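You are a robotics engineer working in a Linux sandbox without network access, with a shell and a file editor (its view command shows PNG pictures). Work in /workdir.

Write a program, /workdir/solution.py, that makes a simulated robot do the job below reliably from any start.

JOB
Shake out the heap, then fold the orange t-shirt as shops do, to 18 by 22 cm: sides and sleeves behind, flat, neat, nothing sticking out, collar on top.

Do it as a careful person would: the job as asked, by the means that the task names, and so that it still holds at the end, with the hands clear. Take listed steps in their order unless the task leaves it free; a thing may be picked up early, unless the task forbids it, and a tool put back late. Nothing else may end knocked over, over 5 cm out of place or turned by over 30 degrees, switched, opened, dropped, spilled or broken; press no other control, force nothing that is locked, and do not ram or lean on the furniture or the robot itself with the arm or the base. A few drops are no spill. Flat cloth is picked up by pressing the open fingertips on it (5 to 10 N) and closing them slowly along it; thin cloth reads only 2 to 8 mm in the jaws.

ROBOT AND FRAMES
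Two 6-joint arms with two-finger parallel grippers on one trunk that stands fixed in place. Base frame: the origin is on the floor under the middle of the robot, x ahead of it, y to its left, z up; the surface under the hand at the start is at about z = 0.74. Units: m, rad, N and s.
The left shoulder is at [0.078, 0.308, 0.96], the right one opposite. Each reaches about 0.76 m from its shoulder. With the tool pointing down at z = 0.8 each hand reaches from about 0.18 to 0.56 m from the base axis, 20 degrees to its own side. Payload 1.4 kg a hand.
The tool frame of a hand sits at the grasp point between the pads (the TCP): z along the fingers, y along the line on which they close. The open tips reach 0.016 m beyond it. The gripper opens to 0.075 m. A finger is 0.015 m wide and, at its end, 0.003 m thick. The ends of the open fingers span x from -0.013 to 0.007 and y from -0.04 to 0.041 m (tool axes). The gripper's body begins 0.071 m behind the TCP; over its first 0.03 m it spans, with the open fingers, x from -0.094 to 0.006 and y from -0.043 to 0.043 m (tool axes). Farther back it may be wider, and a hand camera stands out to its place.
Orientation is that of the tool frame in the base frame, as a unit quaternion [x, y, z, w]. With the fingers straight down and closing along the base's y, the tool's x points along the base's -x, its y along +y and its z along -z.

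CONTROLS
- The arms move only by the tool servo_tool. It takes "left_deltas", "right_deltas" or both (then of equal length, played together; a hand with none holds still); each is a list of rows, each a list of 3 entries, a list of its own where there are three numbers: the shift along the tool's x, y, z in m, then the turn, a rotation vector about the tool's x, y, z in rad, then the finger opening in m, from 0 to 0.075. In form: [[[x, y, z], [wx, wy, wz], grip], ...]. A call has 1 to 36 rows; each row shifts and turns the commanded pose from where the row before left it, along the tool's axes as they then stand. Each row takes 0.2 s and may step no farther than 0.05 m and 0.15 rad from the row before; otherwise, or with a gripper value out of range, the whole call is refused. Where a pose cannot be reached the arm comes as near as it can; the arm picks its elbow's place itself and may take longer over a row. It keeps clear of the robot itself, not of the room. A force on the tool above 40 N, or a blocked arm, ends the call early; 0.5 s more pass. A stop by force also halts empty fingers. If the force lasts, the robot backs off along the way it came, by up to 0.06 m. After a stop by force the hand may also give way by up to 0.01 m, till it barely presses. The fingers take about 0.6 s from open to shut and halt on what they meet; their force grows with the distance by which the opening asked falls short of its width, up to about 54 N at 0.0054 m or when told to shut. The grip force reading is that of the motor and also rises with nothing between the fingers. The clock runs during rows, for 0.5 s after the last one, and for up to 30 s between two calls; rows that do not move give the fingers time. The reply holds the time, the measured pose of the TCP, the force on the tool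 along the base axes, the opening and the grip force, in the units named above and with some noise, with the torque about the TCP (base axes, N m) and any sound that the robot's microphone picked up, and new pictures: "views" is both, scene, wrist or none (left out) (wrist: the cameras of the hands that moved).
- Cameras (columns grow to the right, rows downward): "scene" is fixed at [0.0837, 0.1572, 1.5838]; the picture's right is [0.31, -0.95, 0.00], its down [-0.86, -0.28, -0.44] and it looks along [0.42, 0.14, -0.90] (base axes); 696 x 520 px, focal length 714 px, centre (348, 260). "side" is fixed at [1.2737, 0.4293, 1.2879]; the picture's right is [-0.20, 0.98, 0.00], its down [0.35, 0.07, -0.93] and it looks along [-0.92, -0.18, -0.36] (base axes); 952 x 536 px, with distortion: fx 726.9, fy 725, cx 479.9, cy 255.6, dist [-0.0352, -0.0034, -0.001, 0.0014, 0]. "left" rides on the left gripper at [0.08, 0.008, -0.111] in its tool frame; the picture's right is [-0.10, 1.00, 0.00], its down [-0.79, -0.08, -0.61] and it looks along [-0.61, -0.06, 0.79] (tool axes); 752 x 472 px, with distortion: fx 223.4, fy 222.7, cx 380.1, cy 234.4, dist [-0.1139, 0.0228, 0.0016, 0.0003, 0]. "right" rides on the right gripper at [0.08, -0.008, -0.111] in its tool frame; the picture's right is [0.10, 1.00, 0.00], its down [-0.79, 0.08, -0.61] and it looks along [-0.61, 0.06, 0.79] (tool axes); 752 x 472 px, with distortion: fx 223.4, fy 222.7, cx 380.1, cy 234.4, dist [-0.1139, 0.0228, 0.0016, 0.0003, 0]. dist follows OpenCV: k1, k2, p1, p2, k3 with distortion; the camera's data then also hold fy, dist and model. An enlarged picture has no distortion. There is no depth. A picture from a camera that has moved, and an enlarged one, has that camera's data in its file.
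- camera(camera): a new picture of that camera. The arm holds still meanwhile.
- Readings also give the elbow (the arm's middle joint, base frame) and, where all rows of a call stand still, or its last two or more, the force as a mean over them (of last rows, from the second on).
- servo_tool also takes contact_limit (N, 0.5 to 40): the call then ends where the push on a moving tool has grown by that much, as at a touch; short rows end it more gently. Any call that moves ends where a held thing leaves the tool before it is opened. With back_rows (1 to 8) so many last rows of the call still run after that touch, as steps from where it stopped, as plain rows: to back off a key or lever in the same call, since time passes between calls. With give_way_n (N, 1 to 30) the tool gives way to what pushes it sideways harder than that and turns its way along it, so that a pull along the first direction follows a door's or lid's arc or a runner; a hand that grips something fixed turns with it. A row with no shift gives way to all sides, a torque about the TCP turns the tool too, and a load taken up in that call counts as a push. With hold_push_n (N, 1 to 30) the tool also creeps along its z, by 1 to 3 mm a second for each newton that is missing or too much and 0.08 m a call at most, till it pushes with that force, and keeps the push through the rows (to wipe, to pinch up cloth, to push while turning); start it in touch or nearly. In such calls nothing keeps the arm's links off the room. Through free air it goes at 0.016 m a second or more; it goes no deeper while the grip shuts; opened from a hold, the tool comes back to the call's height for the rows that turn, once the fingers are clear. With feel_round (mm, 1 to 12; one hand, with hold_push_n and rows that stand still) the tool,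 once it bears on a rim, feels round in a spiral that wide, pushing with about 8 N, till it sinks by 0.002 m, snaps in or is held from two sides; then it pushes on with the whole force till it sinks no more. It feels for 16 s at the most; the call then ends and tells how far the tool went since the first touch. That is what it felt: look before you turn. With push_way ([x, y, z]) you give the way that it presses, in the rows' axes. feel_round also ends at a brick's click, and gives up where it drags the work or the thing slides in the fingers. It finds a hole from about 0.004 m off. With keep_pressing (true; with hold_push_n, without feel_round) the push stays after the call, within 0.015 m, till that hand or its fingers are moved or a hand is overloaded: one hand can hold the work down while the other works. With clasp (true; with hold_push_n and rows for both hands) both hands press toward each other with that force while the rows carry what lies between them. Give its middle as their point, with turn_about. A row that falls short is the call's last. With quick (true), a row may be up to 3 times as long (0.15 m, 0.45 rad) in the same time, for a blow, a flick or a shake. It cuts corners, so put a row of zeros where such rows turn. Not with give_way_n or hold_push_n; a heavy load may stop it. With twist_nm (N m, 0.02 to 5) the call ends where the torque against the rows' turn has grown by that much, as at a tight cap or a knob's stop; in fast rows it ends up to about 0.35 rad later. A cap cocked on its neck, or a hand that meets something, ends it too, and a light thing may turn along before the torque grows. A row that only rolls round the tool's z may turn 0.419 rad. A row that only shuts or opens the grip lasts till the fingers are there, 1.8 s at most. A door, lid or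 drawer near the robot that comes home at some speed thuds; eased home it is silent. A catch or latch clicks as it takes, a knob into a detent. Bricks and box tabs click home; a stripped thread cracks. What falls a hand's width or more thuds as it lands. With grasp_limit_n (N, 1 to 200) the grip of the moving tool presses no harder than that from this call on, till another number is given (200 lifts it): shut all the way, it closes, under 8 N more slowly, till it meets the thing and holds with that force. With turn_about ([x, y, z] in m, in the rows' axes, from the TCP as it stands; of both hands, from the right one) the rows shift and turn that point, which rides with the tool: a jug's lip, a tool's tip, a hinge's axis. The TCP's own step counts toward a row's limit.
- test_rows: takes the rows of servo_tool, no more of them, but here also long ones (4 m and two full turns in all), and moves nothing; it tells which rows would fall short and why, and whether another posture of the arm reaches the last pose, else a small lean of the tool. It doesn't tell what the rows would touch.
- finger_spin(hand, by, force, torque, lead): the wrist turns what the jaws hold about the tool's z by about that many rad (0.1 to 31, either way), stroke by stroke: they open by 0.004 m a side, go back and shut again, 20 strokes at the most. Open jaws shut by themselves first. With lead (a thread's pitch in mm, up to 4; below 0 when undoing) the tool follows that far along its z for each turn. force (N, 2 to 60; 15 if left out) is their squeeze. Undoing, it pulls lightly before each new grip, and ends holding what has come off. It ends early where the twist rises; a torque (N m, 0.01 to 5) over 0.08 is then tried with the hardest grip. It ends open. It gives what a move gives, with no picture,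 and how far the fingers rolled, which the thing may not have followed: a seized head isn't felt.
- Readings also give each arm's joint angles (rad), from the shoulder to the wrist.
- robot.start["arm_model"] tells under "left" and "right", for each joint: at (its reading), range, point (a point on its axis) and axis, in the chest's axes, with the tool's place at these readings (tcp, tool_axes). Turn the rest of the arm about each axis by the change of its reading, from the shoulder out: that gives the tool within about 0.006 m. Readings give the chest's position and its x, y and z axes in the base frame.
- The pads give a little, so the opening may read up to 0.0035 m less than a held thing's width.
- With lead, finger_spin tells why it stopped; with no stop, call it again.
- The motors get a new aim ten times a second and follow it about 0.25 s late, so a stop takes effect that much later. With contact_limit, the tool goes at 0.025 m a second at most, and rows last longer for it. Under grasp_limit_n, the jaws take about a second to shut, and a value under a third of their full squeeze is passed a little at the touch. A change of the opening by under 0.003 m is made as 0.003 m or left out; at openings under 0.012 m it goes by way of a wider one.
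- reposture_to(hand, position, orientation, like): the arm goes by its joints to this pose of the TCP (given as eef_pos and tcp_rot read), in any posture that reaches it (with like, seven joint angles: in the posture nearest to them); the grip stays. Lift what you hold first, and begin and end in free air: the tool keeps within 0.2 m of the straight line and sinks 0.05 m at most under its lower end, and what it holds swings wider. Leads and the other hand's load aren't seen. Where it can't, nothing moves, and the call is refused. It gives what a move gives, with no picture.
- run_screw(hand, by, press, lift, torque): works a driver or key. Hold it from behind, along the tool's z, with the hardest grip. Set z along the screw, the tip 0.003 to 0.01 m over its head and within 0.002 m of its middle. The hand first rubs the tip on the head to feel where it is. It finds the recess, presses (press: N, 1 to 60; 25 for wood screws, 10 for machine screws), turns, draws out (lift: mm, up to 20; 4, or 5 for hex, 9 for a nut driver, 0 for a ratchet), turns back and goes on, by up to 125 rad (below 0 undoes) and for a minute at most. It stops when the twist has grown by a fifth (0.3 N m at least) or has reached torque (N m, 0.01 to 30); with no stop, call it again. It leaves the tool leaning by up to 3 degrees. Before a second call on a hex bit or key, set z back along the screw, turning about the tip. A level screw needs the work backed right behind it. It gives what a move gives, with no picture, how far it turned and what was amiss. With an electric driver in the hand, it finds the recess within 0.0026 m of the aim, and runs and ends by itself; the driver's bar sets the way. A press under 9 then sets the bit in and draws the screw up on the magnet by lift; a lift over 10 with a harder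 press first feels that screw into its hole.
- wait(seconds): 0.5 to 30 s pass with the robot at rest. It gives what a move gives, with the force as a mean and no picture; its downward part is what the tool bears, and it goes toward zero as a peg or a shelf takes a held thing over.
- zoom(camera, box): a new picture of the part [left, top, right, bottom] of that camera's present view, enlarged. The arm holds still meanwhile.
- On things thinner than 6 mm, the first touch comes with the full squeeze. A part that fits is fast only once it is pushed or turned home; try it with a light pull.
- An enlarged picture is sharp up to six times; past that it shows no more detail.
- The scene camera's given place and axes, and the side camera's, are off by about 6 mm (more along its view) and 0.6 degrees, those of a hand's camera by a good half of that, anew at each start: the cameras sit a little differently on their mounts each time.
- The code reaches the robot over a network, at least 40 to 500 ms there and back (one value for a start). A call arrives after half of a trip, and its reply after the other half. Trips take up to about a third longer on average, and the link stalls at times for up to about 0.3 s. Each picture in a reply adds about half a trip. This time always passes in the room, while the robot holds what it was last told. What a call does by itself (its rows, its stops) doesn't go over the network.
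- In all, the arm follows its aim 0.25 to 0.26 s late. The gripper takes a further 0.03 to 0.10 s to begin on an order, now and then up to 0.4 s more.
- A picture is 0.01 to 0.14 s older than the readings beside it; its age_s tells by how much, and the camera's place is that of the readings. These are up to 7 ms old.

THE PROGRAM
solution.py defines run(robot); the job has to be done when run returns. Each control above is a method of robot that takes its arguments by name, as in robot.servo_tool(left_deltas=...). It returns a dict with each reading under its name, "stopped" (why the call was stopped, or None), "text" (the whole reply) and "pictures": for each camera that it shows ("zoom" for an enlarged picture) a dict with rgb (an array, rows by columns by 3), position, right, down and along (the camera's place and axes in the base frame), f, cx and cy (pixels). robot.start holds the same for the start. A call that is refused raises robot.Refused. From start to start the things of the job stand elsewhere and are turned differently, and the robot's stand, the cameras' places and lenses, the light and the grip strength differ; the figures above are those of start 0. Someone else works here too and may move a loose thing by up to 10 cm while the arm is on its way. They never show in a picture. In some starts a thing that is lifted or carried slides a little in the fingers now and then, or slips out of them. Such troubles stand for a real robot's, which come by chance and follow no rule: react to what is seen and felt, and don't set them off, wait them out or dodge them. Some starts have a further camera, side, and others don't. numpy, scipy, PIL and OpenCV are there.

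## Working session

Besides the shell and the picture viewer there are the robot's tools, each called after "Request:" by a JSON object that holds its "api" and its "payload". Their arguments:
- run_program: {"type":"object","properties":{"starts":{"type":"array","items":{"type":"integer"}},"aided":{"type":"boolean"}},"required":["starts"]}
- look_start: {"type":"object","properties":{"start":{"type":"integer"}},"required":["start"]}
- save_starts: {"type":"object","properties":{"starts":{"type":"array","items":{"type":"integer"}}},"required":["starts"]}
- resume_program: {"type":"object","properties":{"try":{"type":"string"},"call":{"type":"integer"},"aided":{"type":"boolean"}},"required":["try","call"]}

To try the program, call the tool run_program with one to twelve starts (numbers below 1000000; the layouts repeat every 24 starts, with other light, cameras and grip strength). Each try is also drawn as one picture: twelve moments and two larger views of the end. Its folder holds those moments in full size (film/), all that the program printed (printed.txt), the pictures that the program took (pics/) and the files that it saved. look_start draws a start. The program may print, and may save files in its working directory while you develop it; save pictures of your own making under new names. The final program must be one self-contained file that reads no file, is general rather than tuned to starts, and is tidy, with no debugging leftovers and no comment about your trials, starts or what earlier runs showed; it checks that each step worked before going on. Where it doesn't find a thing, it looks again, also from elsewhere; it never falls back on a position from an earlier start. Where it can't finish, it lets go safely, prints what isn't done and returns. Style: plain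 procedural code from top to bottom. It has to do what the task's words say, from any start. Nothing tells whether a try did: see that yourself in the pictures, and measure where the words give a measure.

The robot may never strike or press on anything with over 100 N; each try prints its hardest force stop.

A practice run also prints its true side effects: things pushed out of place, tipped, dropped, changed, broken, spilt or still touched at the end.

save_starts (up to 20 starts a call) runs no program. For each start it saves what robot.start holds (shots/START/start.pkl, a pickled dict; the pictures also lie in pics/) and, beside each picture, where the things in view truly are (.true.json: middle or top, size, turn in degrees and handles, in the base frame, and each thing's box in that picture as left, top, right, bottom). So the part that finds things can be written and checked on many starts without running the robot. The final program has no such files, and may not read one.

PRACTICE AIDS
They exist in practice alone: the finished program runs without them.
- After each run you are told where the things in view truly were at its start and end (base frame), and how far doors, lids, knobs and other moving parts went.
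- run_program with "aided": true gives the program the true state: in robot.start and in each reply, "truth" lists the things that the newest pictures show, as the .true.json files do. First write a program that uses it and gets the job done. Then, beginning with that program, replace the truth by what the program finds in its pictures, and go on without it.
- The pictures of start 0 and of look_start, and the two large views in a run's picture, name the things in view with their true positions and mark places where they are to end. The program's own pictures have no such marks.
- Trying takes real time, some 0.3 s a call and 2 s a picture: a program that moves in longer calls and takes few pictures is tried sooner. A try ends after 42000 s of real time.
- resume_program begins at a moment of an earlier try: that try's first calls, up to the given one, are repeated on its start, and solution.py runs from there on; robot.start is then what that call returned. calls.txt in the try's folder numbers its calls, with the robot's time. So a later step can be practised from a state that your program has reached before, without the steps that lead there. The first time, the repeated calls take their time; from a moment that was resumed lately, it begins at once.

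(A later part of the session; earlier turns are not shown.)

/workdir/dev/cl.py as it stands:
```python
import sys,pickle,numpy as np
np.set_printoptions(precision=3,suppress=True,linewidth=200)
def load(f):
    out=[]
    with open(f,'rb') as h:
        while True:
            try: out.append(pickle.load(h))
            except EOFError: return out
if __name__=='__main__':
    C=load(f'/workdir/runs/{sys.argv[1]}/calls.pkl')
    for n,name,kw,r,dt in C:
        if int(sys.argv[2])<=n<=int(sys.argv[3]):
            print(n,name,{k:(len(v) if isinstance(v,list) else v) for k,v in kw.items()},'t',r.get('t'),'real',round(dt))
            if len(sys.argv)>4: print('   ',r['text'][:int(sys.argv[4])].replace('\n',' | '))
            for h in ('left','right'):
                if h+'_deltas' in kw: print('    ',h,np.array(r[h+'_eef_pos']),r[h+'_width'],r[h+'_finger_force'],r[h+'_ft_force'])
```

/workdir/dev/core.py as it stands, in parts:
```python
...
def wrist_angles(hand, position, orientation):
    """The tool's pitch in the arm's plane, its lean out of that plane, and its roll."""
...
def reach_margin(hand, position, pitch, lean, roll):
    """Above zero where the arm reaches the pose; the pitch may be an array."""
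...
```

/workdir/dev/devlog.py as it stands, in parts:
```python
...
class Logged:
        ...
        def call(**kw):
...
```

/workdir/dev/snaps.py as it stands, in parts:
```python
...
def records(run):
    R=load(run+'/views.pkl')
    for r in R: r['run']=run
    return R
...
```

```bash
cd /workdir; cat > dev/ov.sh <<'E'
for d in /workdir/runs/$1_start*; do echo "== ${d##*/} $(head -1 $d/log.txt | cut -c7-90)"; grep -E "SETBACK|STOPPED|SHORT|CAP|WITHDRAW|\] (pair|hem|END|strip) [^l]|\] fit|\]   fold" $d/log.txt | sed -E 's/ \[ ?[-0-9. ]{60,}.*//' | cut -c1-${2:-125}; done
E
bash dev/ov.sh 029
```

```text
== 029_start100  {'slope': 0, 'taut': -0.004, 'wipe': 1, 'short': 0.085}
[20 t41.7] pair [(2, 0.019), (3, 0.02)] 0.4992 open 0.42 top 0.871
[29 t59.4] hem [(1, 0.011), (0, 0.064)] 0.2538 open 0.51 top 0.962
[42 t89.7] fit 0.0108 [0.313 0.173] 85 face_up True true 1.0
[42 t89.7] SETBACK (first) the hands can't reach the cloth
[48 t103.0] fit 0.0107 [0.312 0.173] 85 face_up True true 1.0
[48 t103.0] SETBACK the hands can't reach the cloth
[69 t150.4] pair [(4, 0.074), (0, 0.064)] 0.444 open 0.3 top 0.868
[79 t167.9] pair [(2, 0.043), (0, 0.072)] 0.4592 open 0.35 top 0.869
[88 t184.7] pair [(2, 0.044), (3, 0.028)] 0.3743 open 0.32 top 0.871
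[97 t202.7] pair [(0, 0.072), (3, 0.03)] 0.2607 open 0.29 top 0.886
[107 t222.8] pair [(0, 0.065), (2, 0.025)] 0.4081 open 0.39 top 0.887
[117 t240.7] pair [(3, 0.031), (2, 0.024)] 0.4797 open 0.55 top 0.88
[126 t258.6] hem [(0, 0.022), (1, 0.067)] 0.2492 open 0.53 top 0.962
[140 t290.4] fit 0.0083 [0.29  0.119] 92 face_up False true -1.0
[150 t318.5] fit 0.008 [0.277 0.158] 85 face_up True true 1.0
[160 t342.4] fit 0.0029 [0.342 0.228] 89 face_up False true -1.0
[172 t369.1] strip [0.342 0.236] 89 0.4232 0.179
[176 t376.3] SHORT 
[176 t377.7] SETBACK (first) a hand fell short of its aim
[182 t388.7] strip [0.343 0.161] 94 0.4119 0.1796
[188 t402.3] strip [ 0.326 -0.131] 95 0.4084 0.175
[193 t411.5] strip [ 0.324 -0.126] 92 0.4082 0.1749
[199 t425.3]   fold 0.2024 0.0011 bottom -0.0117
[204 t437.3] END [0.183 0.227] 0.9413 True v -0.0256 0.1947 open 0.25 top 0.792
== 029_start101  {'slope': 0.12, 'taut': -0.004, 'wipe': 0, 'short': 0.085}
[18 t42.8] pair [(3, 0.026), (2, 0.024)] 0.4952 open 0.45 top 0.881
[27 t62.5] hem [(0, 0.023), (1, 0.056)] 0.2568 open 0.51 top 0.965
[41 t94.2] fit 0.0029 [0.302 0.148] 91 face_up False true -1.0
[51 t119.2] fit 0.0046 [0.284 0.125] 89 face_up True true 1.0
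[61 t145.0] fit 0.0037 [0.336 0.224] 91 face_up False true -1.0
[73 t179.5] strip [0.348 0.236] 92 0.4189 0.1827
[79 t194.6] strip [ 0.322 -0.138] 91 0.4194 0.1783
[85 t209.8]   fold 0.2141 -0.003 bottom 0.0038
[90 t223.0] END [0.19  0.232] 0.9338 True v -0.0138 0.2082 open 0.27 top 0.781
== 029_start102  {'slope': 0, 'taut': 0.004, 'wipe': 1, 'short': 0.085}
[17 t41.3] pair [(3, 0.029), (2, 0.014)] 0.466 open 0.48 top 0.875
[25 t59.9] hem [(0, 0.024), (1, 0.05)] 0.2313 open 0.49 top 0.964
[39 t88.5] fit 0.0042 [0.303 0.148] 91 face_up False true -1.0
[49 t117.2] fit 0.0042 [0.293 0.152] 89 face_up True true 1.0
[59 t141.9] fit 0.0046 [0.325 0.164] 89 face_up False true -1.0
[71 t170.9] strip [0.347 0.17 ] 92 0.4224 0.182
[77 t185.3] strip [ 0.328 -0.136] 92 0.4257 0.1835
[83 t200.5]   fold 0.2044 -0.0074 bottom 0.0072
[88 t213.5] END [0.188 0.242] 0.9041 True v -0.0301 0.202 open 0.28 top 0.78
== 029_start103  {'slope': 0.12, 'taut': 0.004, 'wipe': 0, 'short': 0.085}
[20 t47.1] pair [(2, 0.013), (3, 0.022)] 0.5009 open 0.44 top 0.866
[29 t67.8] hem [(1, 0.015), (0, 0.066)] 0.2623 open 0.45 top 0.969
[31 t70.4] SHORT 
[31 t72.0] SETBACK a hand fell short of its aim
[33 t73.7] SHORT 
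[33 t74.9] WITHDRAW held up left
[34 t74.9] SHORT 
[34 t76.1] WITHDRAW held up left
[35 t76.1] SHORT 
[35 t77.1] WITHDRAW held up left
[51 t112.5] pair [(2, 0.072), (0, 0.077)] 0.4692 open 0.33 top 0.869
[62 t133.9] pair [(2, 0.054), (3, 0.019)] 0.4528 open 0.47 top 0.875
[71 t154.4] hem [(1, 0.019), (0, 0.065)] 0.2623 open 0.43 top 0.97
[84 t188.5] fit 0.0089 [0.267 0.165] 84 face_up True true 1.0
[95 t221.2] fit 0.0032 [0.259 0.242] 84 face_up False true -1.0
[106 t248.3] fit 0.0133 [0.393 0.187] 120 face_up True true 1.0
[106 t248.3] SETBACK (first) the hands can't reach the cloth
[106 t248.3] SETBACK the hands can't reach the cloth
== 029_start104  {'slope': 0, 'taut': -0.004, 'wipe': 0, 'short': 0.085}
[20 t43.7] pair [(2, 0.024), (3, 0.031)] 0.5022 open 0.44 top 0.875
[29 t62.1] hem [(1, 0.013), (0, 0.069)] 0.2571 open 0.45 top 0.968
[43 t89.9] fit 0.0082 [0.299 0.153] 94 face_up True true 1.0
[53 t113.3] fit 0.0044 [0.326 0.115] 91 face_up False true -1.0
[65 t146.4] strip [0.342 0.122] 90 0.4097 0.1916
[71 t159.9] strip [ 0.326 -0.134] 90 0.4081 0.186
[77 t174.2]   fold 0.206 0.0006 bottom 0.004
[82 t187.0] END [0.192 0.228] 0.9382 True v -0.024 0.198 open 0.27 top 0.789
== 029_start105  {'slope': 0.12, 'taut': -0.004, 'wipe': 1, 'short': 0.085}
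[20 t42.9] pair [(2, 0.017), (3, 0.036)] 0.4996 open 0.43 top 0.874
[29 t61.6] hem [(1, 0.017), (0, 0.04)] 0.2742 open 0.53 top 0.99
[42 t98.0] fit 0.0053 [0.303 0.156] 89 face_up True true 1.0
[53 t122.0] fit 0.0033 [0.323 0.13 ] 87 face_up False true -1.0
[65 t149.2] strip [0.33  0.138] 89 0.4236 0.1872
[71 t162.6] strip [ 0.327 -0.138] 91 0.421 0.1815
[77 t177.3]   fold 0.2104 -0.0038 bottom 0.004
[82 t189.5] END [0.192 0.234] 0.9385 True v -0.0201 0.2043 open 0.27 top 0.779
== 029_start106  {'slope': 0, 'taut': 0.004, 'wipe': 0, 'short': 0.085}
[18 t42.0] pair [(3, 0.027), (2, 0.022)] 0.4874 open 0.47 top 0.872
[27 t61.6] hem [(0, 0.021), (1, 0.061)] 0.2554 open 0.52 top 0.964
[41 t90.7] fit 0.0032 [0.312 0.139] 87 face_up False true -1.0
[51 t115.6] fit 0.0037 [0.282 0.127] 87 face_up True true 1.0
[61 t140.5] fit 0.0029 [0.334 0.202] 91 face_up False true -1.0
[73 t174.2] strip [0.342 0.21 ] 89 0.4189 0.1841
[77 t181.8] SHORT 
[77 t183.7] SETBACK (first) a hand fell short of its aim
[79 t185.0] SHORT 
[79 t186.1] WITHDRAW held up left
[85 t197.8] strip [0.338 0.061] 94 0.423 0.188
[91 t211.8] strip [ 0.333 -0.131] 94 0.419 0.1826
[92 t213.2] SETBACK the hands can't reach the cloth
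== 029_start107  {'slope': 0.12, 'taut': 0.004, 'wipe': 1, 'short': 0.085}
[17 t39.6] pair [(3, 0.023), (2, 0.035)] 0.4609 open 0.47 top 0.873
[26 t57.8] hem [(0, 0.021), (1, 0.052)] 0.2516 open 0.51 top 0.959
[39 t89.8] fit 0.0032 [0.314 0.162] 87 face_up False true -1.0
[49 t117.4] fit 0.0041 [0.299 0.17 ] 91 face_up True true 1.0
[60 t146.2] fit 0.0031 [0.331 0.189] 92 face_up False true -1.0
[72 t178.5] strip [0.341 0.2  ] 89 0.4095 0.1863
[78 t197.0] strip [ 0.324 -0.134] 89 0.4075 0.1841
[84 t211.5]   fold 0.1984 -0.0038 bottom -0.002
[89 t223.9] END [0.19  0.232] 0.923 True v -0.0315 0.1921 open 0.27 top 0.781
== 029_start108  {'slope': 0, 'taut': -0.004, 'wipe': 1, 'short': 0.085}
[18 t39.4] pair [(3, 0.023), (2, 0.037)] 0.4859 open 0.45 top 0.872
[27 t57.2] hem [(0, 0.012), (1, 0.043)] 0.2629 open 0.5 top 0.968
[41 t88.3] fit 0.0034 [0.317 0.144] 92 face_up False true -1.0
[51 t116.4] fit 0.0043 [0.315 0.134] 94 face_up True true 1.0
[62 t145.6] fit 0.0057 [0.347 0.137] 94 face_up False true -1.0
[74 t172.1] strip [0.342 0.154] 92 0.4204 0.1813
[80 t185.1] strip [ 0.323 -0.138] 91 0.4171 0.1784
[86 t199.4]   fold 0.1987 -0.0091 bottom 0.0056
[91 t211.5] END [0.187 0.242] 0.9326 True v -0.042 0.1943 open 0.28 top 0.789
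== 029_start109  {'slope': 0.12, 'taut': -0.004, 'wipe': 0, 'short': 0.085}
[18 t40.9] pair [(3, 0.024), (2, 0.027)] 0.4789 open 0.51 top 0.868
[27 t59.6] hem [(0, 0.016), (1, 0.052)] 0.2485 open 0.53 top 0.962
[39 t91.3] fit 0.0032 [0.311 0.101] 84 face_up False true -1.0
[49 t114.9] fit 0.0036 [0.305 0.117] 92 face_up True true 1.0
[57 t133.7] SHORT right hand out of reach, approached as far as the arm can: row 1 (row 1: the arm can't take that pose from 
[58 t141.4] SETBACK (first) a hand fell short of its aim
[64 t152.6] fit 0.0036 [0.348 0.115] 92 face_up False true -1.0
[74 t176.7] fit 0.0041 [0.311 0.113] 92 face_up True true 1.0
[82 t196.7] SHORT right hand out of reach, approached as far as the arm can: row 1 (row 1: the arm can't take that pose from 
[82 t198.2] SETBACK a hand fell short of its aim
[105 t246.6] pair [(4, 0.033), (0, 0.026)] 0.4547 open 0.51 top 0.873
[116 t265.9] pair [(2, 0.024), (0, 0.025)] 0.5428 open 0.38 top 0.864
[127 t285.7] pair [(2, 0.025), (3, 0.02)] 0.5292 open 0.54 top 0.866
[130 t289.6] SHORT right hand out of reach, approached as far as the arm can: row 8 (row 8: the arm would meet the other arm;
[131 t295.4] SETBACK the left hand holds no cloth
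== 029_start110  {'slope': 0, 'taut': 0.004, 'wipe': 1, 'short': 0.085}
[18 t50.9] pair [(3, 0.027), (2, 0.017)] 0.4915 open 0.49 top 0.874
[26 t71.0] hem [(0, 0.014), (1, 0.055)] 0.2291 open 0.47 top 0.965
[28 t73.9] SHORT 
[28 t75.7] SETBACK a hand fell short of its aim
[30 t77.4] SHORT 
[30 t78.5] WITHDRAW held up left
[45 t115.8] pair [(3, 0.094), (1, 0.059)] 0.4264 open 0.37 top 0.881
[55 t137.1] pair [(3, 0.089), (2, 0.011)] 0.371 open 0.5 top 0.882
[66 t159.3] pair [(0, 0.068), (2, 0.011)] 0.4818 open 0.42 top 0.876
[76 t180.3] pair [(0, 0.054), (3, 0.091)] 0.373 open 0.45 top 0.881
[86 t205.1] pair [(2, 0.027), (3, 0.078)] 0.3645 open 0.53 top 0.883
[94 t225.3] hem [(1, 0.005), (0, 0.101)] 0.2225 open 0.42 top 0.967
[96 t228.0] SHORT 
[96 t229.6] SETBACK a hand fell short of its aim
== 029_start111  {'slope': 0.12, 'taut': 0.004, 'wipe': 0, 'short': 0.085}
[18 t48.0] pair [(3, 0.026), (2, 0.023)] 0.4855 open 0.47 top 0.868
[27 t69.7] hem [(0, 0.02), (1, 0.057)] 0.2466 open 0.48 top 0.968
[39 t101.5] fit 0.0048 [0.318 0.122] 87 face_up False true -1.0
[47 t123.7] SHORT right hand out of reach, approached as far as the arm can: row 1 (row 1: the arm can't take that pose from 
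[47 t130.0] SETBACK (first) a hand fell short of its aim
[53 t143.8] fit 0.0045 [0.295 0.138] 91 face_up True true 1.0
[64 t172.9] fit 0.0099 [0.414 0.185] 116 face_up False true -1.0
[64 t172.9] SETBACK the hands can't reach the cloth
[87 t232.7] pair [(4, 0.037), (1, 0.041)] 0.5175 open 0.31 top 0.87
[98 t256.2] pair [(4, 0.045), (0, 0.024)] 0.4792 open 0.52 top 0.867
[109 t279.5] pair [(2, 0.018), (0, 0.024)] 0.54 open 0.34 top 0.87
[120 t302.9] pair [(2, 0.018), (3, 0.015)] 0.5041 open 0.5 top 0.867
[129 t325.3] hem [(1, 0.014), (0, 0.051)] 0.2726 open 0.53 top 0.964
[141 t357.0] fit 0.0048 [0.321 0.167] 87 face_up True true 1.0
[152 t385.7] fit 0.0046 [0.309 0.174] 87 face_up False true -1.0
[160 t413.2] strip [0.322 0.186] 88 0.4225 0.1763
[166 t429.7] strip [ 0.307 -0.136] 82 0.4175 0.1717
[171 t441.6] strip [ 0.319 -0.134] 90 0.4118 0.174
[177 t458.7]   fold 0.202 -0.0072 bottom 0.008
[182 t473.5] END [0.179 0.184] 0.8726 True v -0.0741 0.088 open 0.22 top 0.808
```

```bash
cd /workdir/dev; python snaps.py a.png 6 1.4 '029_start*' 'packet' 0.18 0.48 -0.25 0.13
```

```text
(no output)
```

View /workdir/view/a.png

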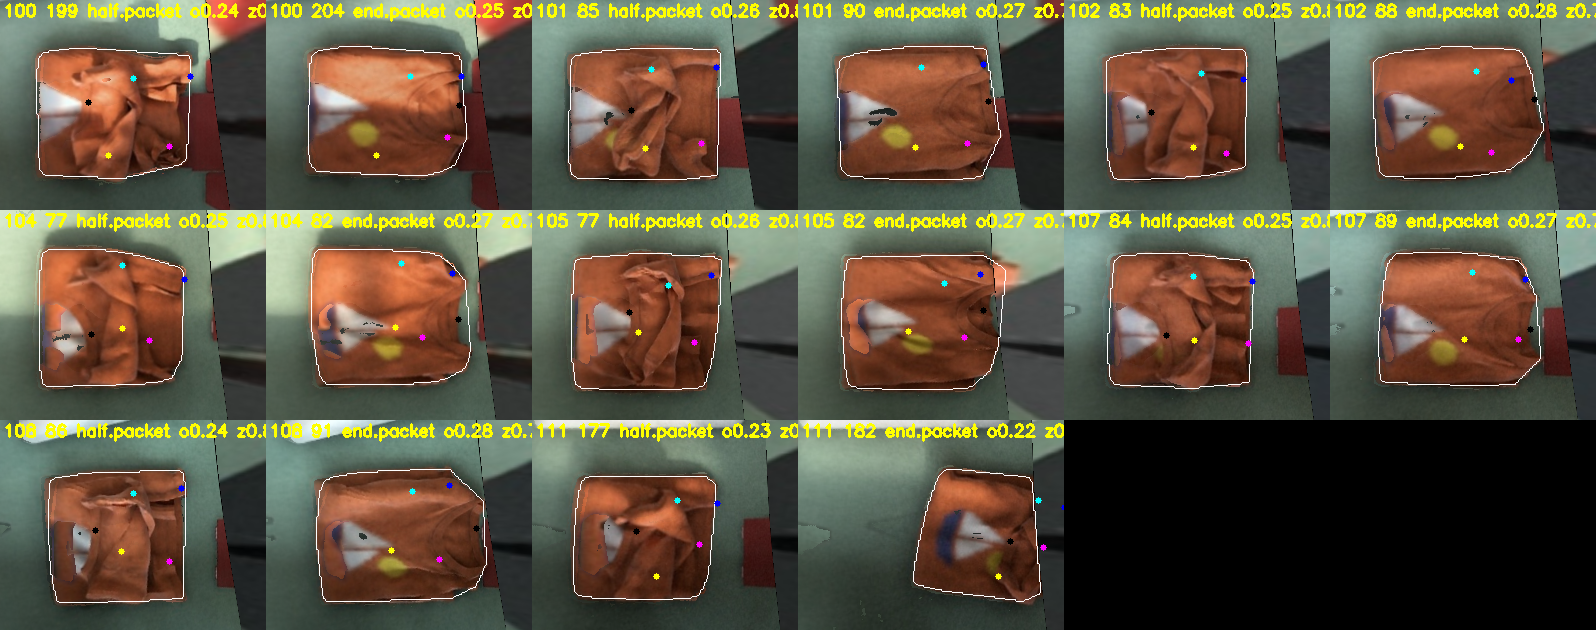

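```bash
cd /workdir/dev; cat > sh.py <<'E'
"""sh.py RUN call...: the short rows of these calls, with poses before and after"""
import sys,re,numpy as np
from cl import load
from scipy.spatial.transform import Rotation as R
np.set_printoptions(precision=3,suppress=True,linewidth=200)
run='/workdir/runs/'+sys.argv[1]; C={c[0]:c for c in load(run+'/calls.pkl')}
def pose(r,h):
    M=R.from_quat(r[h+'_tcp_rot']).as_matrix(); return f"{h[0].upper()} {np.array(r[h+'_eef_pos'])} head {np.degrees(np.arctan2(M[1,1],M[0,1]))-90:.0f} tilt {np.arcsin(-M[2,0]):.2f} q {np.array(r[h+'_joint angles']).round(2)}"
for n in map(int,sys.argv[2:]):
    c=C[n]; print('#',sys.argv[1],n,{k:(len(v) if isinstance(v,list) else v) for k,v in c[2].items()})
    for m in re.findall(r'[^\n|]*out of reach[^\n|]*',c[3]['text']): print('   ',m[:420])
    for h in ('left','right'): print('  from',pose(C[n-1][3],h)); print('    to',pose(c[3],h))
E
python sh.py 029_start103 31 33 34 35; python sh.py 029_start110 28 96
```

```text
# 029_start103 31 {'views': 'wrist', 'quick': True, 'left_deltas': 8}
    left hand out of reach, approached as far as the arm can: row 4 (row 4: the arm would meet the other arm; short by 0.019 m and 0.035 rad)
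  from L [0.323 0.24  0.98 ] head -57 tilt 0.01 q [ 0.32  0.11  0.    1.71  1.31  1.56 -0.68]
    to L [0.328 0.012 0.915] head -45 tilt 0.03 q [0.84 0.65 0.   1.22 1.25 1.62 0.04]
  from R [0.499 0.001 0.964] head 74 tilt 0.46 q [ 0.59  0.83  0.    0.75  1.13  1.37 -0.69]
    to R [0.499 0.001 0.964] head 74 tilt 0.46 q [ 0.59  0.83  0.    0.75  1.13  1.37 -0.69]
# 029_start103 33 {'views': 'none', 'left_deltas': 15}
    left hand out of reach, approached as far as the arm can: row 2 (row 2: the arm would meet the other arm; short by 0.016 m and 0.017 rad)
  from L [0.328 0.01  0.915] head -45 tilt 0.03 q [0.84 0.65 0.   1.21 1.25 1.62 0.05]
    to L [0.328 0.02  0.932] head -45 tilt 0.06 q [0.82 0.58 0.   1.25 1.25 1.62 0.03]
  from R [0.499 0.001 0.964] head 74 tilt 0.46 q [ 0.59  0.83  0.    0.75  1.13  1.37 -0.69]
    to R [0.499 0.001 0.964] head 74 tilt 0.46 q [ 0.59  0.83  0.    0.75  1.13  1.37 -0.69]
# 029_start103 34 {'views': 'none', 'left_deltas': 2}
    left hand out of reach, approached as far as the arm can: row 2 (row 2: the arm would meet the other arm; short by 0.042 m and 0.0 rad)
  from L [0.328 0.02  0.932] head -45 tilt 0.06 q [0.82 0.58 0.   1.25 1.25 1.62 0.03]
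    to L [0.329 0.058 0.943] head -45 tilt 0.06 q [ 0.76  0.46  0.    1.39  1.23  1.62 -0.04]
  from R [0.499 0.001 0.964] head 74 tilt 0.46 q [ 0.59  0.83  0.    0.75  1.13  1.37 -0.69]
    to R [0.499 0.001 0.964] head 74 tilt 0.46 q [ 0.59  0.83  0.    0.75  1.13  1.37 -0.69]
# 029_start103 35 {'views': 'none', 'left_deltas': 2}
    left hand out of reach, approached as far as the arm can: row 1 (row 1: the arm would meet the other arm; short by 0.041 m and 0.0 rad)
  from L [0.329 0.058 0.943] head -45 tilt 0.06 q [ 0.76  0.46  0.    1.39  1.23  1.62 -0.04]
    to L [0.327 0.059 0.942] head -46 tilt 0.06 q [ 0.76  0.46  0.    1.4   1.23  1.62 -0.04]
  from R [0.499 0.001 0.964] head 74 tilt 0.46 q [ 0.59  0.83  0.    0.75  1.13  1.37 -0.69]
    to R [0.499 0.001 0.964] head 74 tilt 0.46 q [ 0.59  0.83  0.    0.75  1.13  1.37 -0.69]
# 029_start110 28 {'views': 'wrist', 'quick': True, 'left_deltas': 7}
    left hand out of reach, approached as far as the arm can: row 4 (row 4: the arm would meet the other arm; short by 0.014 m and 0.035 rad)
  from L [0.323 0.238 0.981] head -58 tilt 0.01 q [ 0.33  0.11  0.    1.71  1.32  1.56 -0.68]
    to L [ 0.274 -0.017  0.894] head -36 tilt -0.10 q [0.93 0.72 0.   1.21 1.3  1.53 0.3 ]
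  from R [0.499 0.019 0.964] head 74 tilt 0.49 q [ 0.62  0.84  0.    0.74  1.08  1.38 -0.66]
    to R [0.499 0.018 0.965] head 74 tilt 0.49 q [ 0.62  0.84  0.    0.74  1.09  1.38 -0.66]
# 029_start110 96 {'views': 'wrist', 'quick': True, 'left_deltas': 8}
    left hand out of reach, approached as far as the arm can: row 4 (row 4: the arm would meet the other arm; short by 0.018 m and 0.035 rad)
  from L [0.324 0.238 0.981] head -57 tilt 0.01 q [ 0.33  0.12  0.    1.7   1.32  1.57 -0.67]
    to L [0.303 0.007 0.915] head -43 tilt 0.03 q [0.87 0.59 0.   1.32 1.21 1.57 0.11]
  from R [0.498 0.023 0.965] head 74 tilt 0.49 q [ 0.62  0.84  0.    0.74  1.08  1.38 -0.66]
    to R [0.498 0.022 0.965] head 74 tilt 0.49 q [ 0.62  0.84  0.    0.74  1.08  1.38 -0.66]
```

```bash
cd /workdir/dev; for s in 103 110; do grep -A4 "\] hem \[" ../runs/029_start$s/log.txt | cut -c1-230; done; grep -h -A2 "\] hem \[" ../runs/029_start*/log.txt | grep "pinch left" | cut -c1-80; python snaps.py a.png 7 0.9 '029_start*' '^hem.look' 0.14 0.6 -0.15 0.38
```

```text
[29 t67.8] hem [(1, 0.015), (0, 0.066)] 0.2623 open 0.45 top 0.969 [ 0.456 -0.019  0.921  0.488  0.256  0.957  0.347  0.283  0.745  0.324 -0.041  0.741  0.28   0.116  0.753]
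[31 t70.4] SHORT 
[31 t72.0] SETBACK a hand fell short of its aim
[33 t73.7] SHORT 
[33 t74.9] WITHDRAW held up left
--
[71 t154.4] hem [(1, 0.019), (0, 0.065)] 0.2623 open 0.43 top 0.97 [ 0.493 -0.055  0.939  0.482  0.261  0.963  0.344  0.282  0.741  0.376 -0.028  0.741  0.289  0.133  0.747]
[73 t159.0]   pinch left [0.268 0.06 ] moved [2.664 1.455] agreed 16.0 shift [ -4.12  -16.28   -2.702]
[74 t162.3]   closed left bite 0.028 0.009 head -36 tilt 0.04 off 0 lag [ 3.11   0.865 13.396] 8.6 w 0.0034 56.8
[75 t163.8] place [0.31 0.13] 96.8299 0.039
[76 t167.5]   stretch 0.3606 0.3612
[26 t71.0] hem [(0, 0.014), (1, 0.055)] 0.2291 open 0.47 top 0.965 [0.491 0.24  0.953 0.465 0.038 0.925 0.267 0.004 0.752 0.327 0.283 0.746 0.243 0.111 0.742]
[28 t73.9] SHORT 
[28 t75.7] SETBACK a hand fell short of its aim
[30 t77.4] SHORT 
[30 t78.5] WITHDRAW held up left
--
[94 t225.3] hem [(1, 0.005), (0, 0.101)] 0.2225 open 0.42 top 0.967 [ 0.487  0.031  0.865  0.496  0.241  0.963  0.362  0.258  0.741  0.299 -0.018  0.748  0.295  0.087  0.755]
[96 t228.0] SHORT 
[96 t229.6] SETBACK a hand fell short of its aim
[31 t63.6]   pinch left [0.25  0.009] moved [0.787 0.43 ] agreed 17.0 shift [8.0
[128 t262.6]   pinch left [0.227 0.063] moved [0.81  0.443] agreed 26.0 shift [8
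[29 t67.3]   pinch left [0.218 0.067] moved [5.799 3.168] agreed 44.0 shift [ 6.
[27 t64.2]   pinch left [0.249 0.069] moved [2.827 1.544] agreed 59.0 shift [7.2
[73 t159.0]   pinch left [0.268 0.06 ] moved [2.664 1.455] agreed 16.0 shift [ -
[31 t66.2]   pinch left [0.26 0.06] moved [2.522 1.378] agreed 70.0 shift [12.19
[31 t65.8]   pinch left [0.265 0.069] moved [0.562 0.307] agreed 59.0 shift [ 1.
[29 t66.0]   pinch left [0.22  0.052] moved [-3.64  -1.988] agreed 33.0 shift [1
[28 t61.9]   pinch left [0.248 0.042] moved [-0.841 -0.46 ] agreed 36.0 shift [ 
[29 t61.1]   pinch left [0.241 0.057] moved [3.334 1.822] agreed 54.0 shift [ 0.
[29 t63.7]   pinch left [0.228 0.046] moved [0.981 0.536] agreed 27.0 shift [ 4.
[29 t74.8]   pinch left [0.256 0.068] moved [-1.68  -0.918] agreed 47.0 shift [-
[131 t330.6]   pinch left [0.236 0.063] moved [-1.486 -0.812] agreed 35.0 shift 
```

View /workdir/view/a.png

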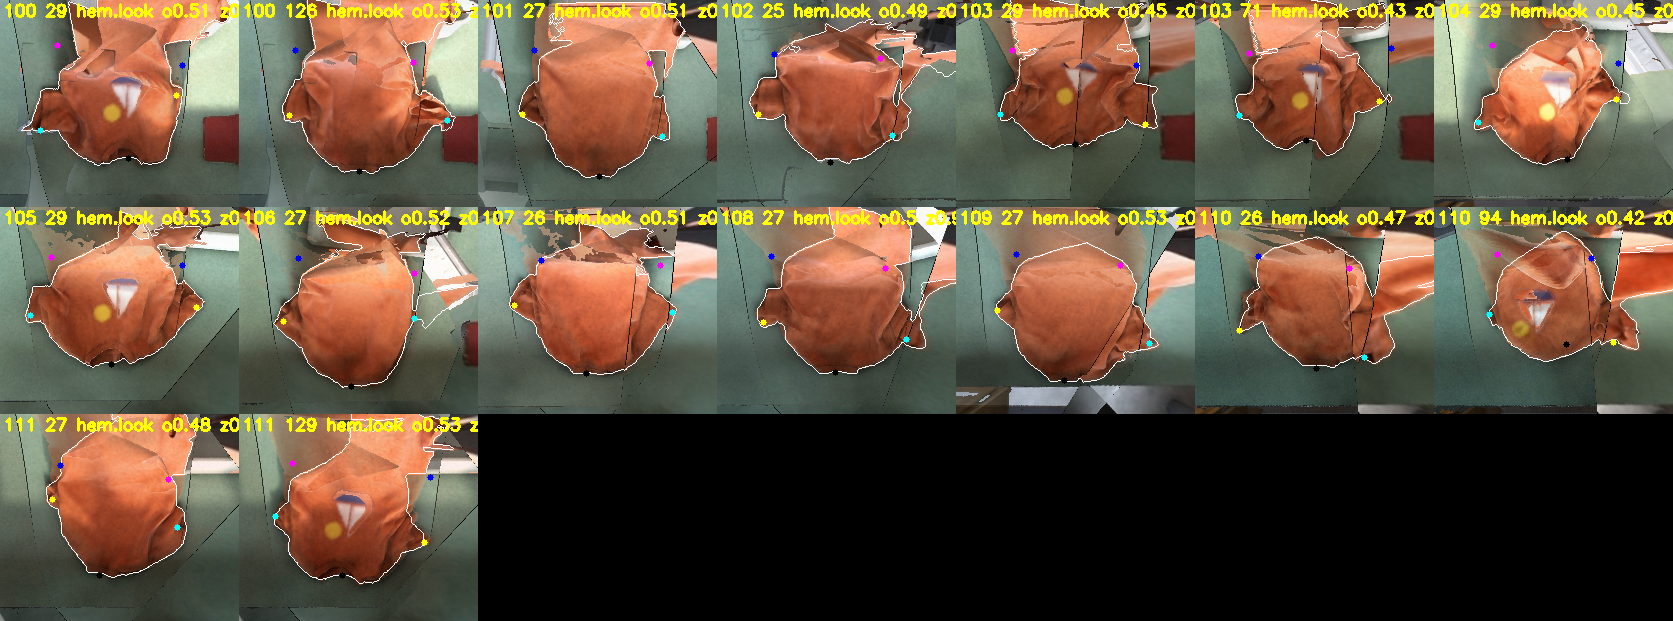

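```bash
cd /workdir/dev; python sh.py 029_start100 176; python sh.py 029_start106 77 79; python sh.py 029_start109 57 58 82 130; python sh.py 029_start111 47; sed -n '/^\[52 /,/^\[58 /p' ../runs/029_start109/log.txt | cut -c1-170;  grep -E "^\[7[4-7] " ../runs/029_start106/log.txt | cut -c1-170
```

```text
# 029_start100 176 {'views': 'none', 'left_deltas': 13, 'right_deltas': 13}
    left hand out of reach, approached as far as the arm can: row 4 (row 4: the arm would meet the other arm; short by 0.025 m and 0.017 rad)
  from L [0.404 0.252 0.758] head -90 tilt 0.54 q [ 0.    0.57  0.    2.06  0.47  1.03 -1.57]
    to L [0.387 0.187 0.763] head -94 tilt 0.51 q [ 0.22  0.52  0.    2.12  0.38  1.08 -1.4 ]
  from R [0.277 0.267 0.765] head 87 tilt 0.59 q [ 1.18  1.21  0.    0.86  0.5   1.41 -0.3 ]
    to R [0.279 0.162 0.78 ] head 88 tilt 0.54 q [ 1.09  0.83  0.    1.51  0.3   1.37 -0.39]
# 029_start106 77 {'views': 'none', 'left_deltas': 13, 'right_deltas': 13}
    left hand out of reach, approached as far as the arm can: row 6 (row 6: the arm would meet the other arm; short by 0.023 m and 0.0 rad)
  from L [0.398 0.244 0.759] head -90 tilt 0.50 q [ 0.04  0.58  0.    2.04  0.51  1.07 -1.52]
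    to L [0.383 0.114 0.771] head -94 tilt 0.45 q [ 0.44  0.55  0.    2.01  0.39  1.16 -1.17]
  from R [0.285 0.241 0.77 ] head -269 tilt 0.59 q [ 1.16  1.08  0.    1.09  0.39  1.41 -0.4 ]
    to R [0.284 0.075 0.776] head -266 tilt 0.50 q [ 0.99  0.62  0.    1.89  0.18  1.32 -0.6 ]
# 029_start106 79 {'views': 'none', 'left_deltas': 13}
    left hand out of reach, approached as far as the arm can: row 2 (row 2: the arm would meet the other arm; short by 0.006 m and 0.0 rad)
  from L [0.385 0.113 0.772] head -94 tilt 0.46 q [ 0.44  0.55  0.    2.01  0.38  1.16 -1.17]
    to L [0.384 0.151 0.848] head -95 tilt 0.44 q [ 0.35  0.35  0.    1.95  0.7   1.15 -1.28]
  from R [0.284 0.075 0.776] head -266 tilt 0.50 q [ 0.99  0.62  0.    1.9   0.18  1.32 -0.6 ]
    to R [0.284 0.075 0.776] head -266 tilt 0.50 q [ 0.99  0.62  0.    1.9   0.18  1.32 -0.6 ]
# 029_start109 57 {'views': 'none', 'left_deltas': 3, 'right_deltas': 3}
    right hand out of reach, approached as far as the arm can: row 1 (row 1: the arm can't take that pose from this posture; short by 0.0 m and 0.07 rad)
  from L [0.252 0.514 0.765] head -23 tilt 0.00 q [-0.71  0.47  0.    2.19  0.49  1.56 -1.1 ]
    to L [0.25  0.515 0.765] head -22 tilt 0.00 q [-0.72  0.47  0.    2.19  0.49  1.56 -1.11]
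  from R [0.259 0.157 0.773] head 65 tilt 0.11 q [1.16 1.21 0.   0.75 1.08 1.57 0.02]
    to R [0.26  0.158 0.772] head 65 tilt 0.11 q [1.16 1.2  0.   0.76 1.06 1.58 0.02]
# 029_start109 58 {'views': 'wrist', 'quick': True, 'left_deltas': 5, 'right_deltas': 5}
  from L [0.25  0.515 0.765] head -22 tilt 0.00 q [-0.72  0.47  0.    2.19  0.49  1.56 -1.11]
    to L [0.316 0.56  0.98 ] head -51 tilt 0.00 q [-0.67  0.24  0.    1.56  1.23  1.57 -1.56]
  from R [0.26  0.158 0.772] head 65 tilt 0.11 q [1.16 1.2  0.   0.76 1.06 1.58 0.02]
    to R [ 0.326 -0.033  0.912] head 89 tilt 0.04 q [ 0.86  0.51  0.    1.45  1.14  1.57 -0.7 ]
# 029_start109 82 {'views': 'none', 'left_deltas': 3, 'right_deltas': 3}
    right hand out of reach, approached as far as the arm can: row 1 (row 1: the arm can't take that pose from this posture; short by 0.0 m and 0.052 rad)
  from L [0.259 0.505 0.763] head -23 tilt 0.01 q [-0.67  0.46  0.    2.22  0.45  1.57 -1.08]
    to L [0.257 0.507 0.762] head -23 tilt 0.01 q [-0.68  0.46  0.    2.22  0.45  1.57 -1.08]
  from R [0.256 0.157 0.774] head 66 tilt 0.10 q [1.16 1.21 0.   0.74 1.09 1.56 0.02]
    to R [0.258 0.158 0.777] head 65 tilt 0.11 q [1.16 1.2  0.   0.74 1.08 1.56 0.02]
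# 029_start109 130 {'views': 'none', 'grasp_limit_n': 45, 'left_deltas': 10, 'right_deltas': 10}
    right hand out of reach, approached as far as the arm can: row 8 (row 8: the arm would meet the other arm; short by 0.004 m and 0.0 rad)
  from L [0.269 0.27  0.811] head -92 tilt 0.30 q [ 0.11  0.04  0.    2.5   0.62  1.26 -1.5 ]
    to L [0.282 0.27  0.759] head -93 tilt 0.46 q [-0.01  0.3   0.    2.5   0.42  1.12 -1.64]
  from R [0.241 0.028 0.807] head 84 tilt 0.33 q [ 1.06  0.45  0.    1.98  0.39  1.47 -0.39]
    to R [0.221 0.04  0.759] head 85 tilt -0.25 q [ 1.2   1.03  0.    1.25  1.1   1.66 -0.27]
# 029_start111 47 {'views': 'none', 'left_deltas': 3, 'right_deltas': 3}
    right hand out of reach, approached as far as the arm can: row 1 (row 1: the arm can't take that pose from this posture; short by 0.0 m and 0.07 rad)
  from L [0.231 0.538 0.763] head -23 tilt 0.00 q [-0.81  0.49  0.    2.17  0.5   1.56 -1.21]
    to L [0.231 0.541 0.763] head -23 tilt 0.01 q [-0.82  0.49  0.    2.17  0.49  1.56 -1.21]
  from R [0.239 0.179 0.773] head 65 tilt 0.15 q [1.21 1.22 0.   0.72 1.05 1.57 0.07]
    to R [0.238 0.18  0.773] head 65 tilt 0.15 q [1.21 1.22 0.   0.72 1.05 1.57 0.07]
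[52 t124.5]   stretch 0.355 0.3519
[53 t125.3]   stretch 0.387 0.3754
[55 t128.6]   settled turn open 0.24 top 1.173 [0.381 0.121 0.893 0.429 0.126 1.143 0.465 0.47  1.06  0.337 0.437 0.82  0.378 0.533 1.057]
[55 t128.6] spread 0.3754
[56 t133.7] laid 0.3714 [('left', array([0.252, 0.514, 0.765]), 0.0023), ('right', array([0.259, 0.157, 0.773]), 0.0029)] open 0.73 top 0.764 [0.488 0.125 0.742 0.292 0.1
[57 t133.7] SHORT right hand out of reach, approached as far as the arm can: row 1 (row 1: the arm can't take that pose from this posture; short by 0.0 m and 0.07 rad)
[58 t141.4] SETBACK (first) a hand fell short of its aim
[75 t178.1]   pinch left [0.418 0.238] moved [ 0.036 -0.001] agreed 44.0 shift [ 6.168  1.588 -0.388]
[75 t178.1]   pinch right [0.262 0.227] moved [ 2.148 -0.037] agreed 39.0 shift [-5.037 -5.303 -9.906]
[76 t181.8]   closed left bite 0.028 0.009 head -91 tilt 0.52 off 0 lag [-4.33  -0.534 16.968] 12.2 w 0.0035 59.9
[76 t181.8]   closed right bite 0.028 0.009 head 89 tilt 0.52 off 0 lag [ 6.623 17.254 27.334] 4.7 w 0.0035 59.7
[77 t181.8] SHORT 
[77 t183.7] SETBACK (first) a hand fell short of its aim
```

```bash
cd /workdir/dev; python - <<'E'
import numpy as np
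from cl import load
import core
from scipy.spatial.transform import Rotation as R
np.set_printoptions(precision=4,suppress=True,linewidth=200)
for run,n in (('029_start109',57),('029_start111',47)):
    C=load('/workdir/runs/'+run+'/calls.pkl'); D={c[0]:c for c in C}
    import pickle; s=pickle.load(open('/workdir/runs/'+run+'/start.pkl','rb'))
    p=np.array(s['right_eef_pos']); M=R.from_quat(s['right_tcp_rot']).as_matrix()
    for c in C:
        if c[0]>n: break
        for d,w,g in c[2].get('right_deltas',[]):
            p=p+M@d; M=M@R.from_rotvec(w).as_matrix()
            if c[0]>=n-1: a=core.wrist_angles('right',p,M); print(c[0],p,a,round(float(core.reach_margin('right',p,*a)),3),g) if (c[0]==n or p[2]<0.8) else 0
    print(D[n-1][3]['text'][-700:]); print(D[n][3]['text'][-500:]); print(D[n][3]['t']-D[n-1][3]['t'])
E
grep -h "SHORT right hand out of reach.*posture" ../runs/0*/log.txt | wc -l;  grep -l "SHORT right hand out of reach.*posture" ../runs/0*/log.txt | tr '\n' ' '
```

```text
56 [0.305 0.145 0.789] [ 0.15   -0.     -0.0751] 0.032 0.0
56 [0.28  0.145 0.764] [ 0.08   -0.     -0.0352] 0.007 0.0
56 [0.25   0.1451 0.764 ] [ 0.04   -0.      0.0158] 0.036 0.0
57 [0.25   0.1451 0.764 ] [ 0.04   -0.      0.0158] 0.036 0.04
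57 [0.2495 0.144  0.794 ] [ 0.05   -0.      0.0158] 0.035 0.04
57 [0.2491 0.1429 0.824 ] [ 0.06   -0.      0.0158] 0.016 0.04
7, 0.02, 0.02]
left_width: 0.0023
left_finger_force: 57.3
left_joint angles: [-0.709, 0.473, 0.0, 2.187, 0.49, 1.564, -1.103]
left_elbow: [0.1661, 0.3911, 1.1951]
right_eef_pos: [0.2586, 0.1565, 0.7729]
right_tcp_rot: [-0.54, 0.84, 0.029, 0.045]
right_ft_force: [-2.7, -4.7, 1.4]
right_wrist_torque: [0.07, -0.03, 0.02]
right_width: 0.0029
right_finger_force: 57.9
right_joint angles: [1.159, 1.208, 0.0, 0.752, 1.075, 1.573, 0.017]
right_elbow: [0.167, -0.055, 1.054]
left joints allow a turn about the tool's z of: [0.873, -3.316]
right joints allow a turn about the tool's z of: [2.094, -0.873]
chest position: [0.0002, 0.0001, 0.96]
chest axes: [[1.0, 0.0, 0.0], [0.0, 1.0, 0.0], [0.0, 0.0, 1.0]]
er_force: 0.0
right_joint angles: [1.159, 1.203, 0.0, 0.763, 1.061, 1.576, 0.017]
right_elbow: [0.1669, -0.056, 1.055]
right hand out of reach, approached as far as the arm can: row 1 (row 1: the arm can't take that pose from this posture; short by 0.0 m and 0.07 rad)
left joints allow a turn about the tool's z of: [0.873, -3.316]
right joints allow a turn about the tool's z of: [2.094, -1.047]
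chest position: [0.0002, 0.0001, 0.96]
chest axes: [[1.0, 0.0, 0.0], [0.0, 1.0, 0.0], [0.0, 0.0, 1.0]]
6.0
46 [0.285 0.165 0.789] [ 0.18   -0.     -0.0268] 0.018 0.0
46 [0.26  0.165 0.764] [ 0.12   -0.      0.0134] 0.006 0.0
46 [0.23   0.1651 0.764 ] [ 0.08   -0.      0.0646] 0.021 0.0
47 [0.23   0.1651 0.764 ] [ 0.08   -0.      0.0646] 0.021 0.04
47 [0.2292 0.1628 0.794 ] [ 0.09   -0.      0.0646] 0.031 0.04
47 [0.2283 0.1606 0.824 ] [ 0.1    -0.      0.0646] 0.023 0.04
 0.01]
left_width: 0.002
left_finger_force: 59.0
left_joint angles: [-0.812, 0.489, 0.0, 2.173, 0.499, 1.56, -1.211]
left_elbow: [0.1588, 0.404, 1.1929]
right_eef_pos: [0.2388, 0.1788, 0.7731]
right_tcp_rot: [-0.538, 0.84, 0.045, 0.06]
right_ft_force: [-2.0, -5.2, 2.1]
right_wrist_torque: [0.07, 0.0, 0.03]
right_width: 0.0022
right_finger_force: 58.5
right_joint angles: [1.208, 1.223, 0.0, 0.717, 1.051, 1.571, 0.068]
right_elbow: [0.155, -0.0489, 1.0499]
left joints allow a turn about the tool's z of: [0.698, -3.491]
right joints allow a turn about the tool's z of: [1.92, -0.524]
chest position: [-0.0002, -0.0001, 0.9603]
chest axes: [[1.0, 0.0001, 0.0], [-0.0001, 1.0, 0.0], [0.0, 0.0, 1.0]]
force: 0.0
right_joint angles: [1.21, 1.222, 0.0, 0.717, 1.047, 1.569, 0.072]
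right_elbow: [0.155, -0.0489, 1.0499]
right hand out of reach, approached as far as the arm can: row 1 (row 1: the arm can't take that pose from this posture; short by 0.0 m and 0.07 rad)
left joints allow a turn about the tool's z of: [0.698, -3.491]
right joints allow a turn about the tool's z of: [1.92, -0.698]
chest position: [-0.0002, -0.0001, 0.9603]
chest axes: [[1.0, 0.0, 0.0], [0.0, 1.0, 0.0], [0.0, 0.0, 1.0]]
6.299999999999997
4
../runs/010_start37/log.txt ../runs/029_start109/log.txt ../runs/029_start111/log.txt 
```

```bash
cd /workdir/dev; python - <<'E'
import glob,numpy as np
from snaps import records
from scipy.spatial.transform import Rotation as R
np.set_printoptions(precision=3,suppress=True,linewidth=200)
out={}
for run in sorted(glob.glob('/workdir/runs/029_start*')):
    rs=records(run); 
    for r in rs:
        k=r['tag'].split('.')[-1]
        if k in('look','pinch') and r['tag'] not in ('pair.look','hem.look'):
            for h in {v['camera'] for v in r['views']}-{'scene'}:
                out.setdefault((k,int(run[-3:]) in (101,102,104,105,107,108)),[]).append([np.linalg.norm(r['aim'][h][0]-r['hands'][h][0]),R.from_matrix(r['aim'][h][1].T@r['hands'][h][1]).magnitude()])
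for k,v in sorted(out.items()): print(k,len(v),np.percentile(v,[50,90,100],axis=0).T.ravel())
E
python snaps.py a.png 7 0.72 '029_start*' 'flat.look' 0.14 0.64 0.04 0.72
```

```text
('look', False) 97 [0.004 0.018 0.021 0.007 0.014 0.018]
('look', True) 104 [0.003 0.004 0.005 0.006 0.01  0.016]
('pinch', False) 117 [0.005 0.01  0.017 0.011 0.016 0.026]
('pinch', True) 92 [0.005 0.007 0.008 0.01  0.014 0.017]
```

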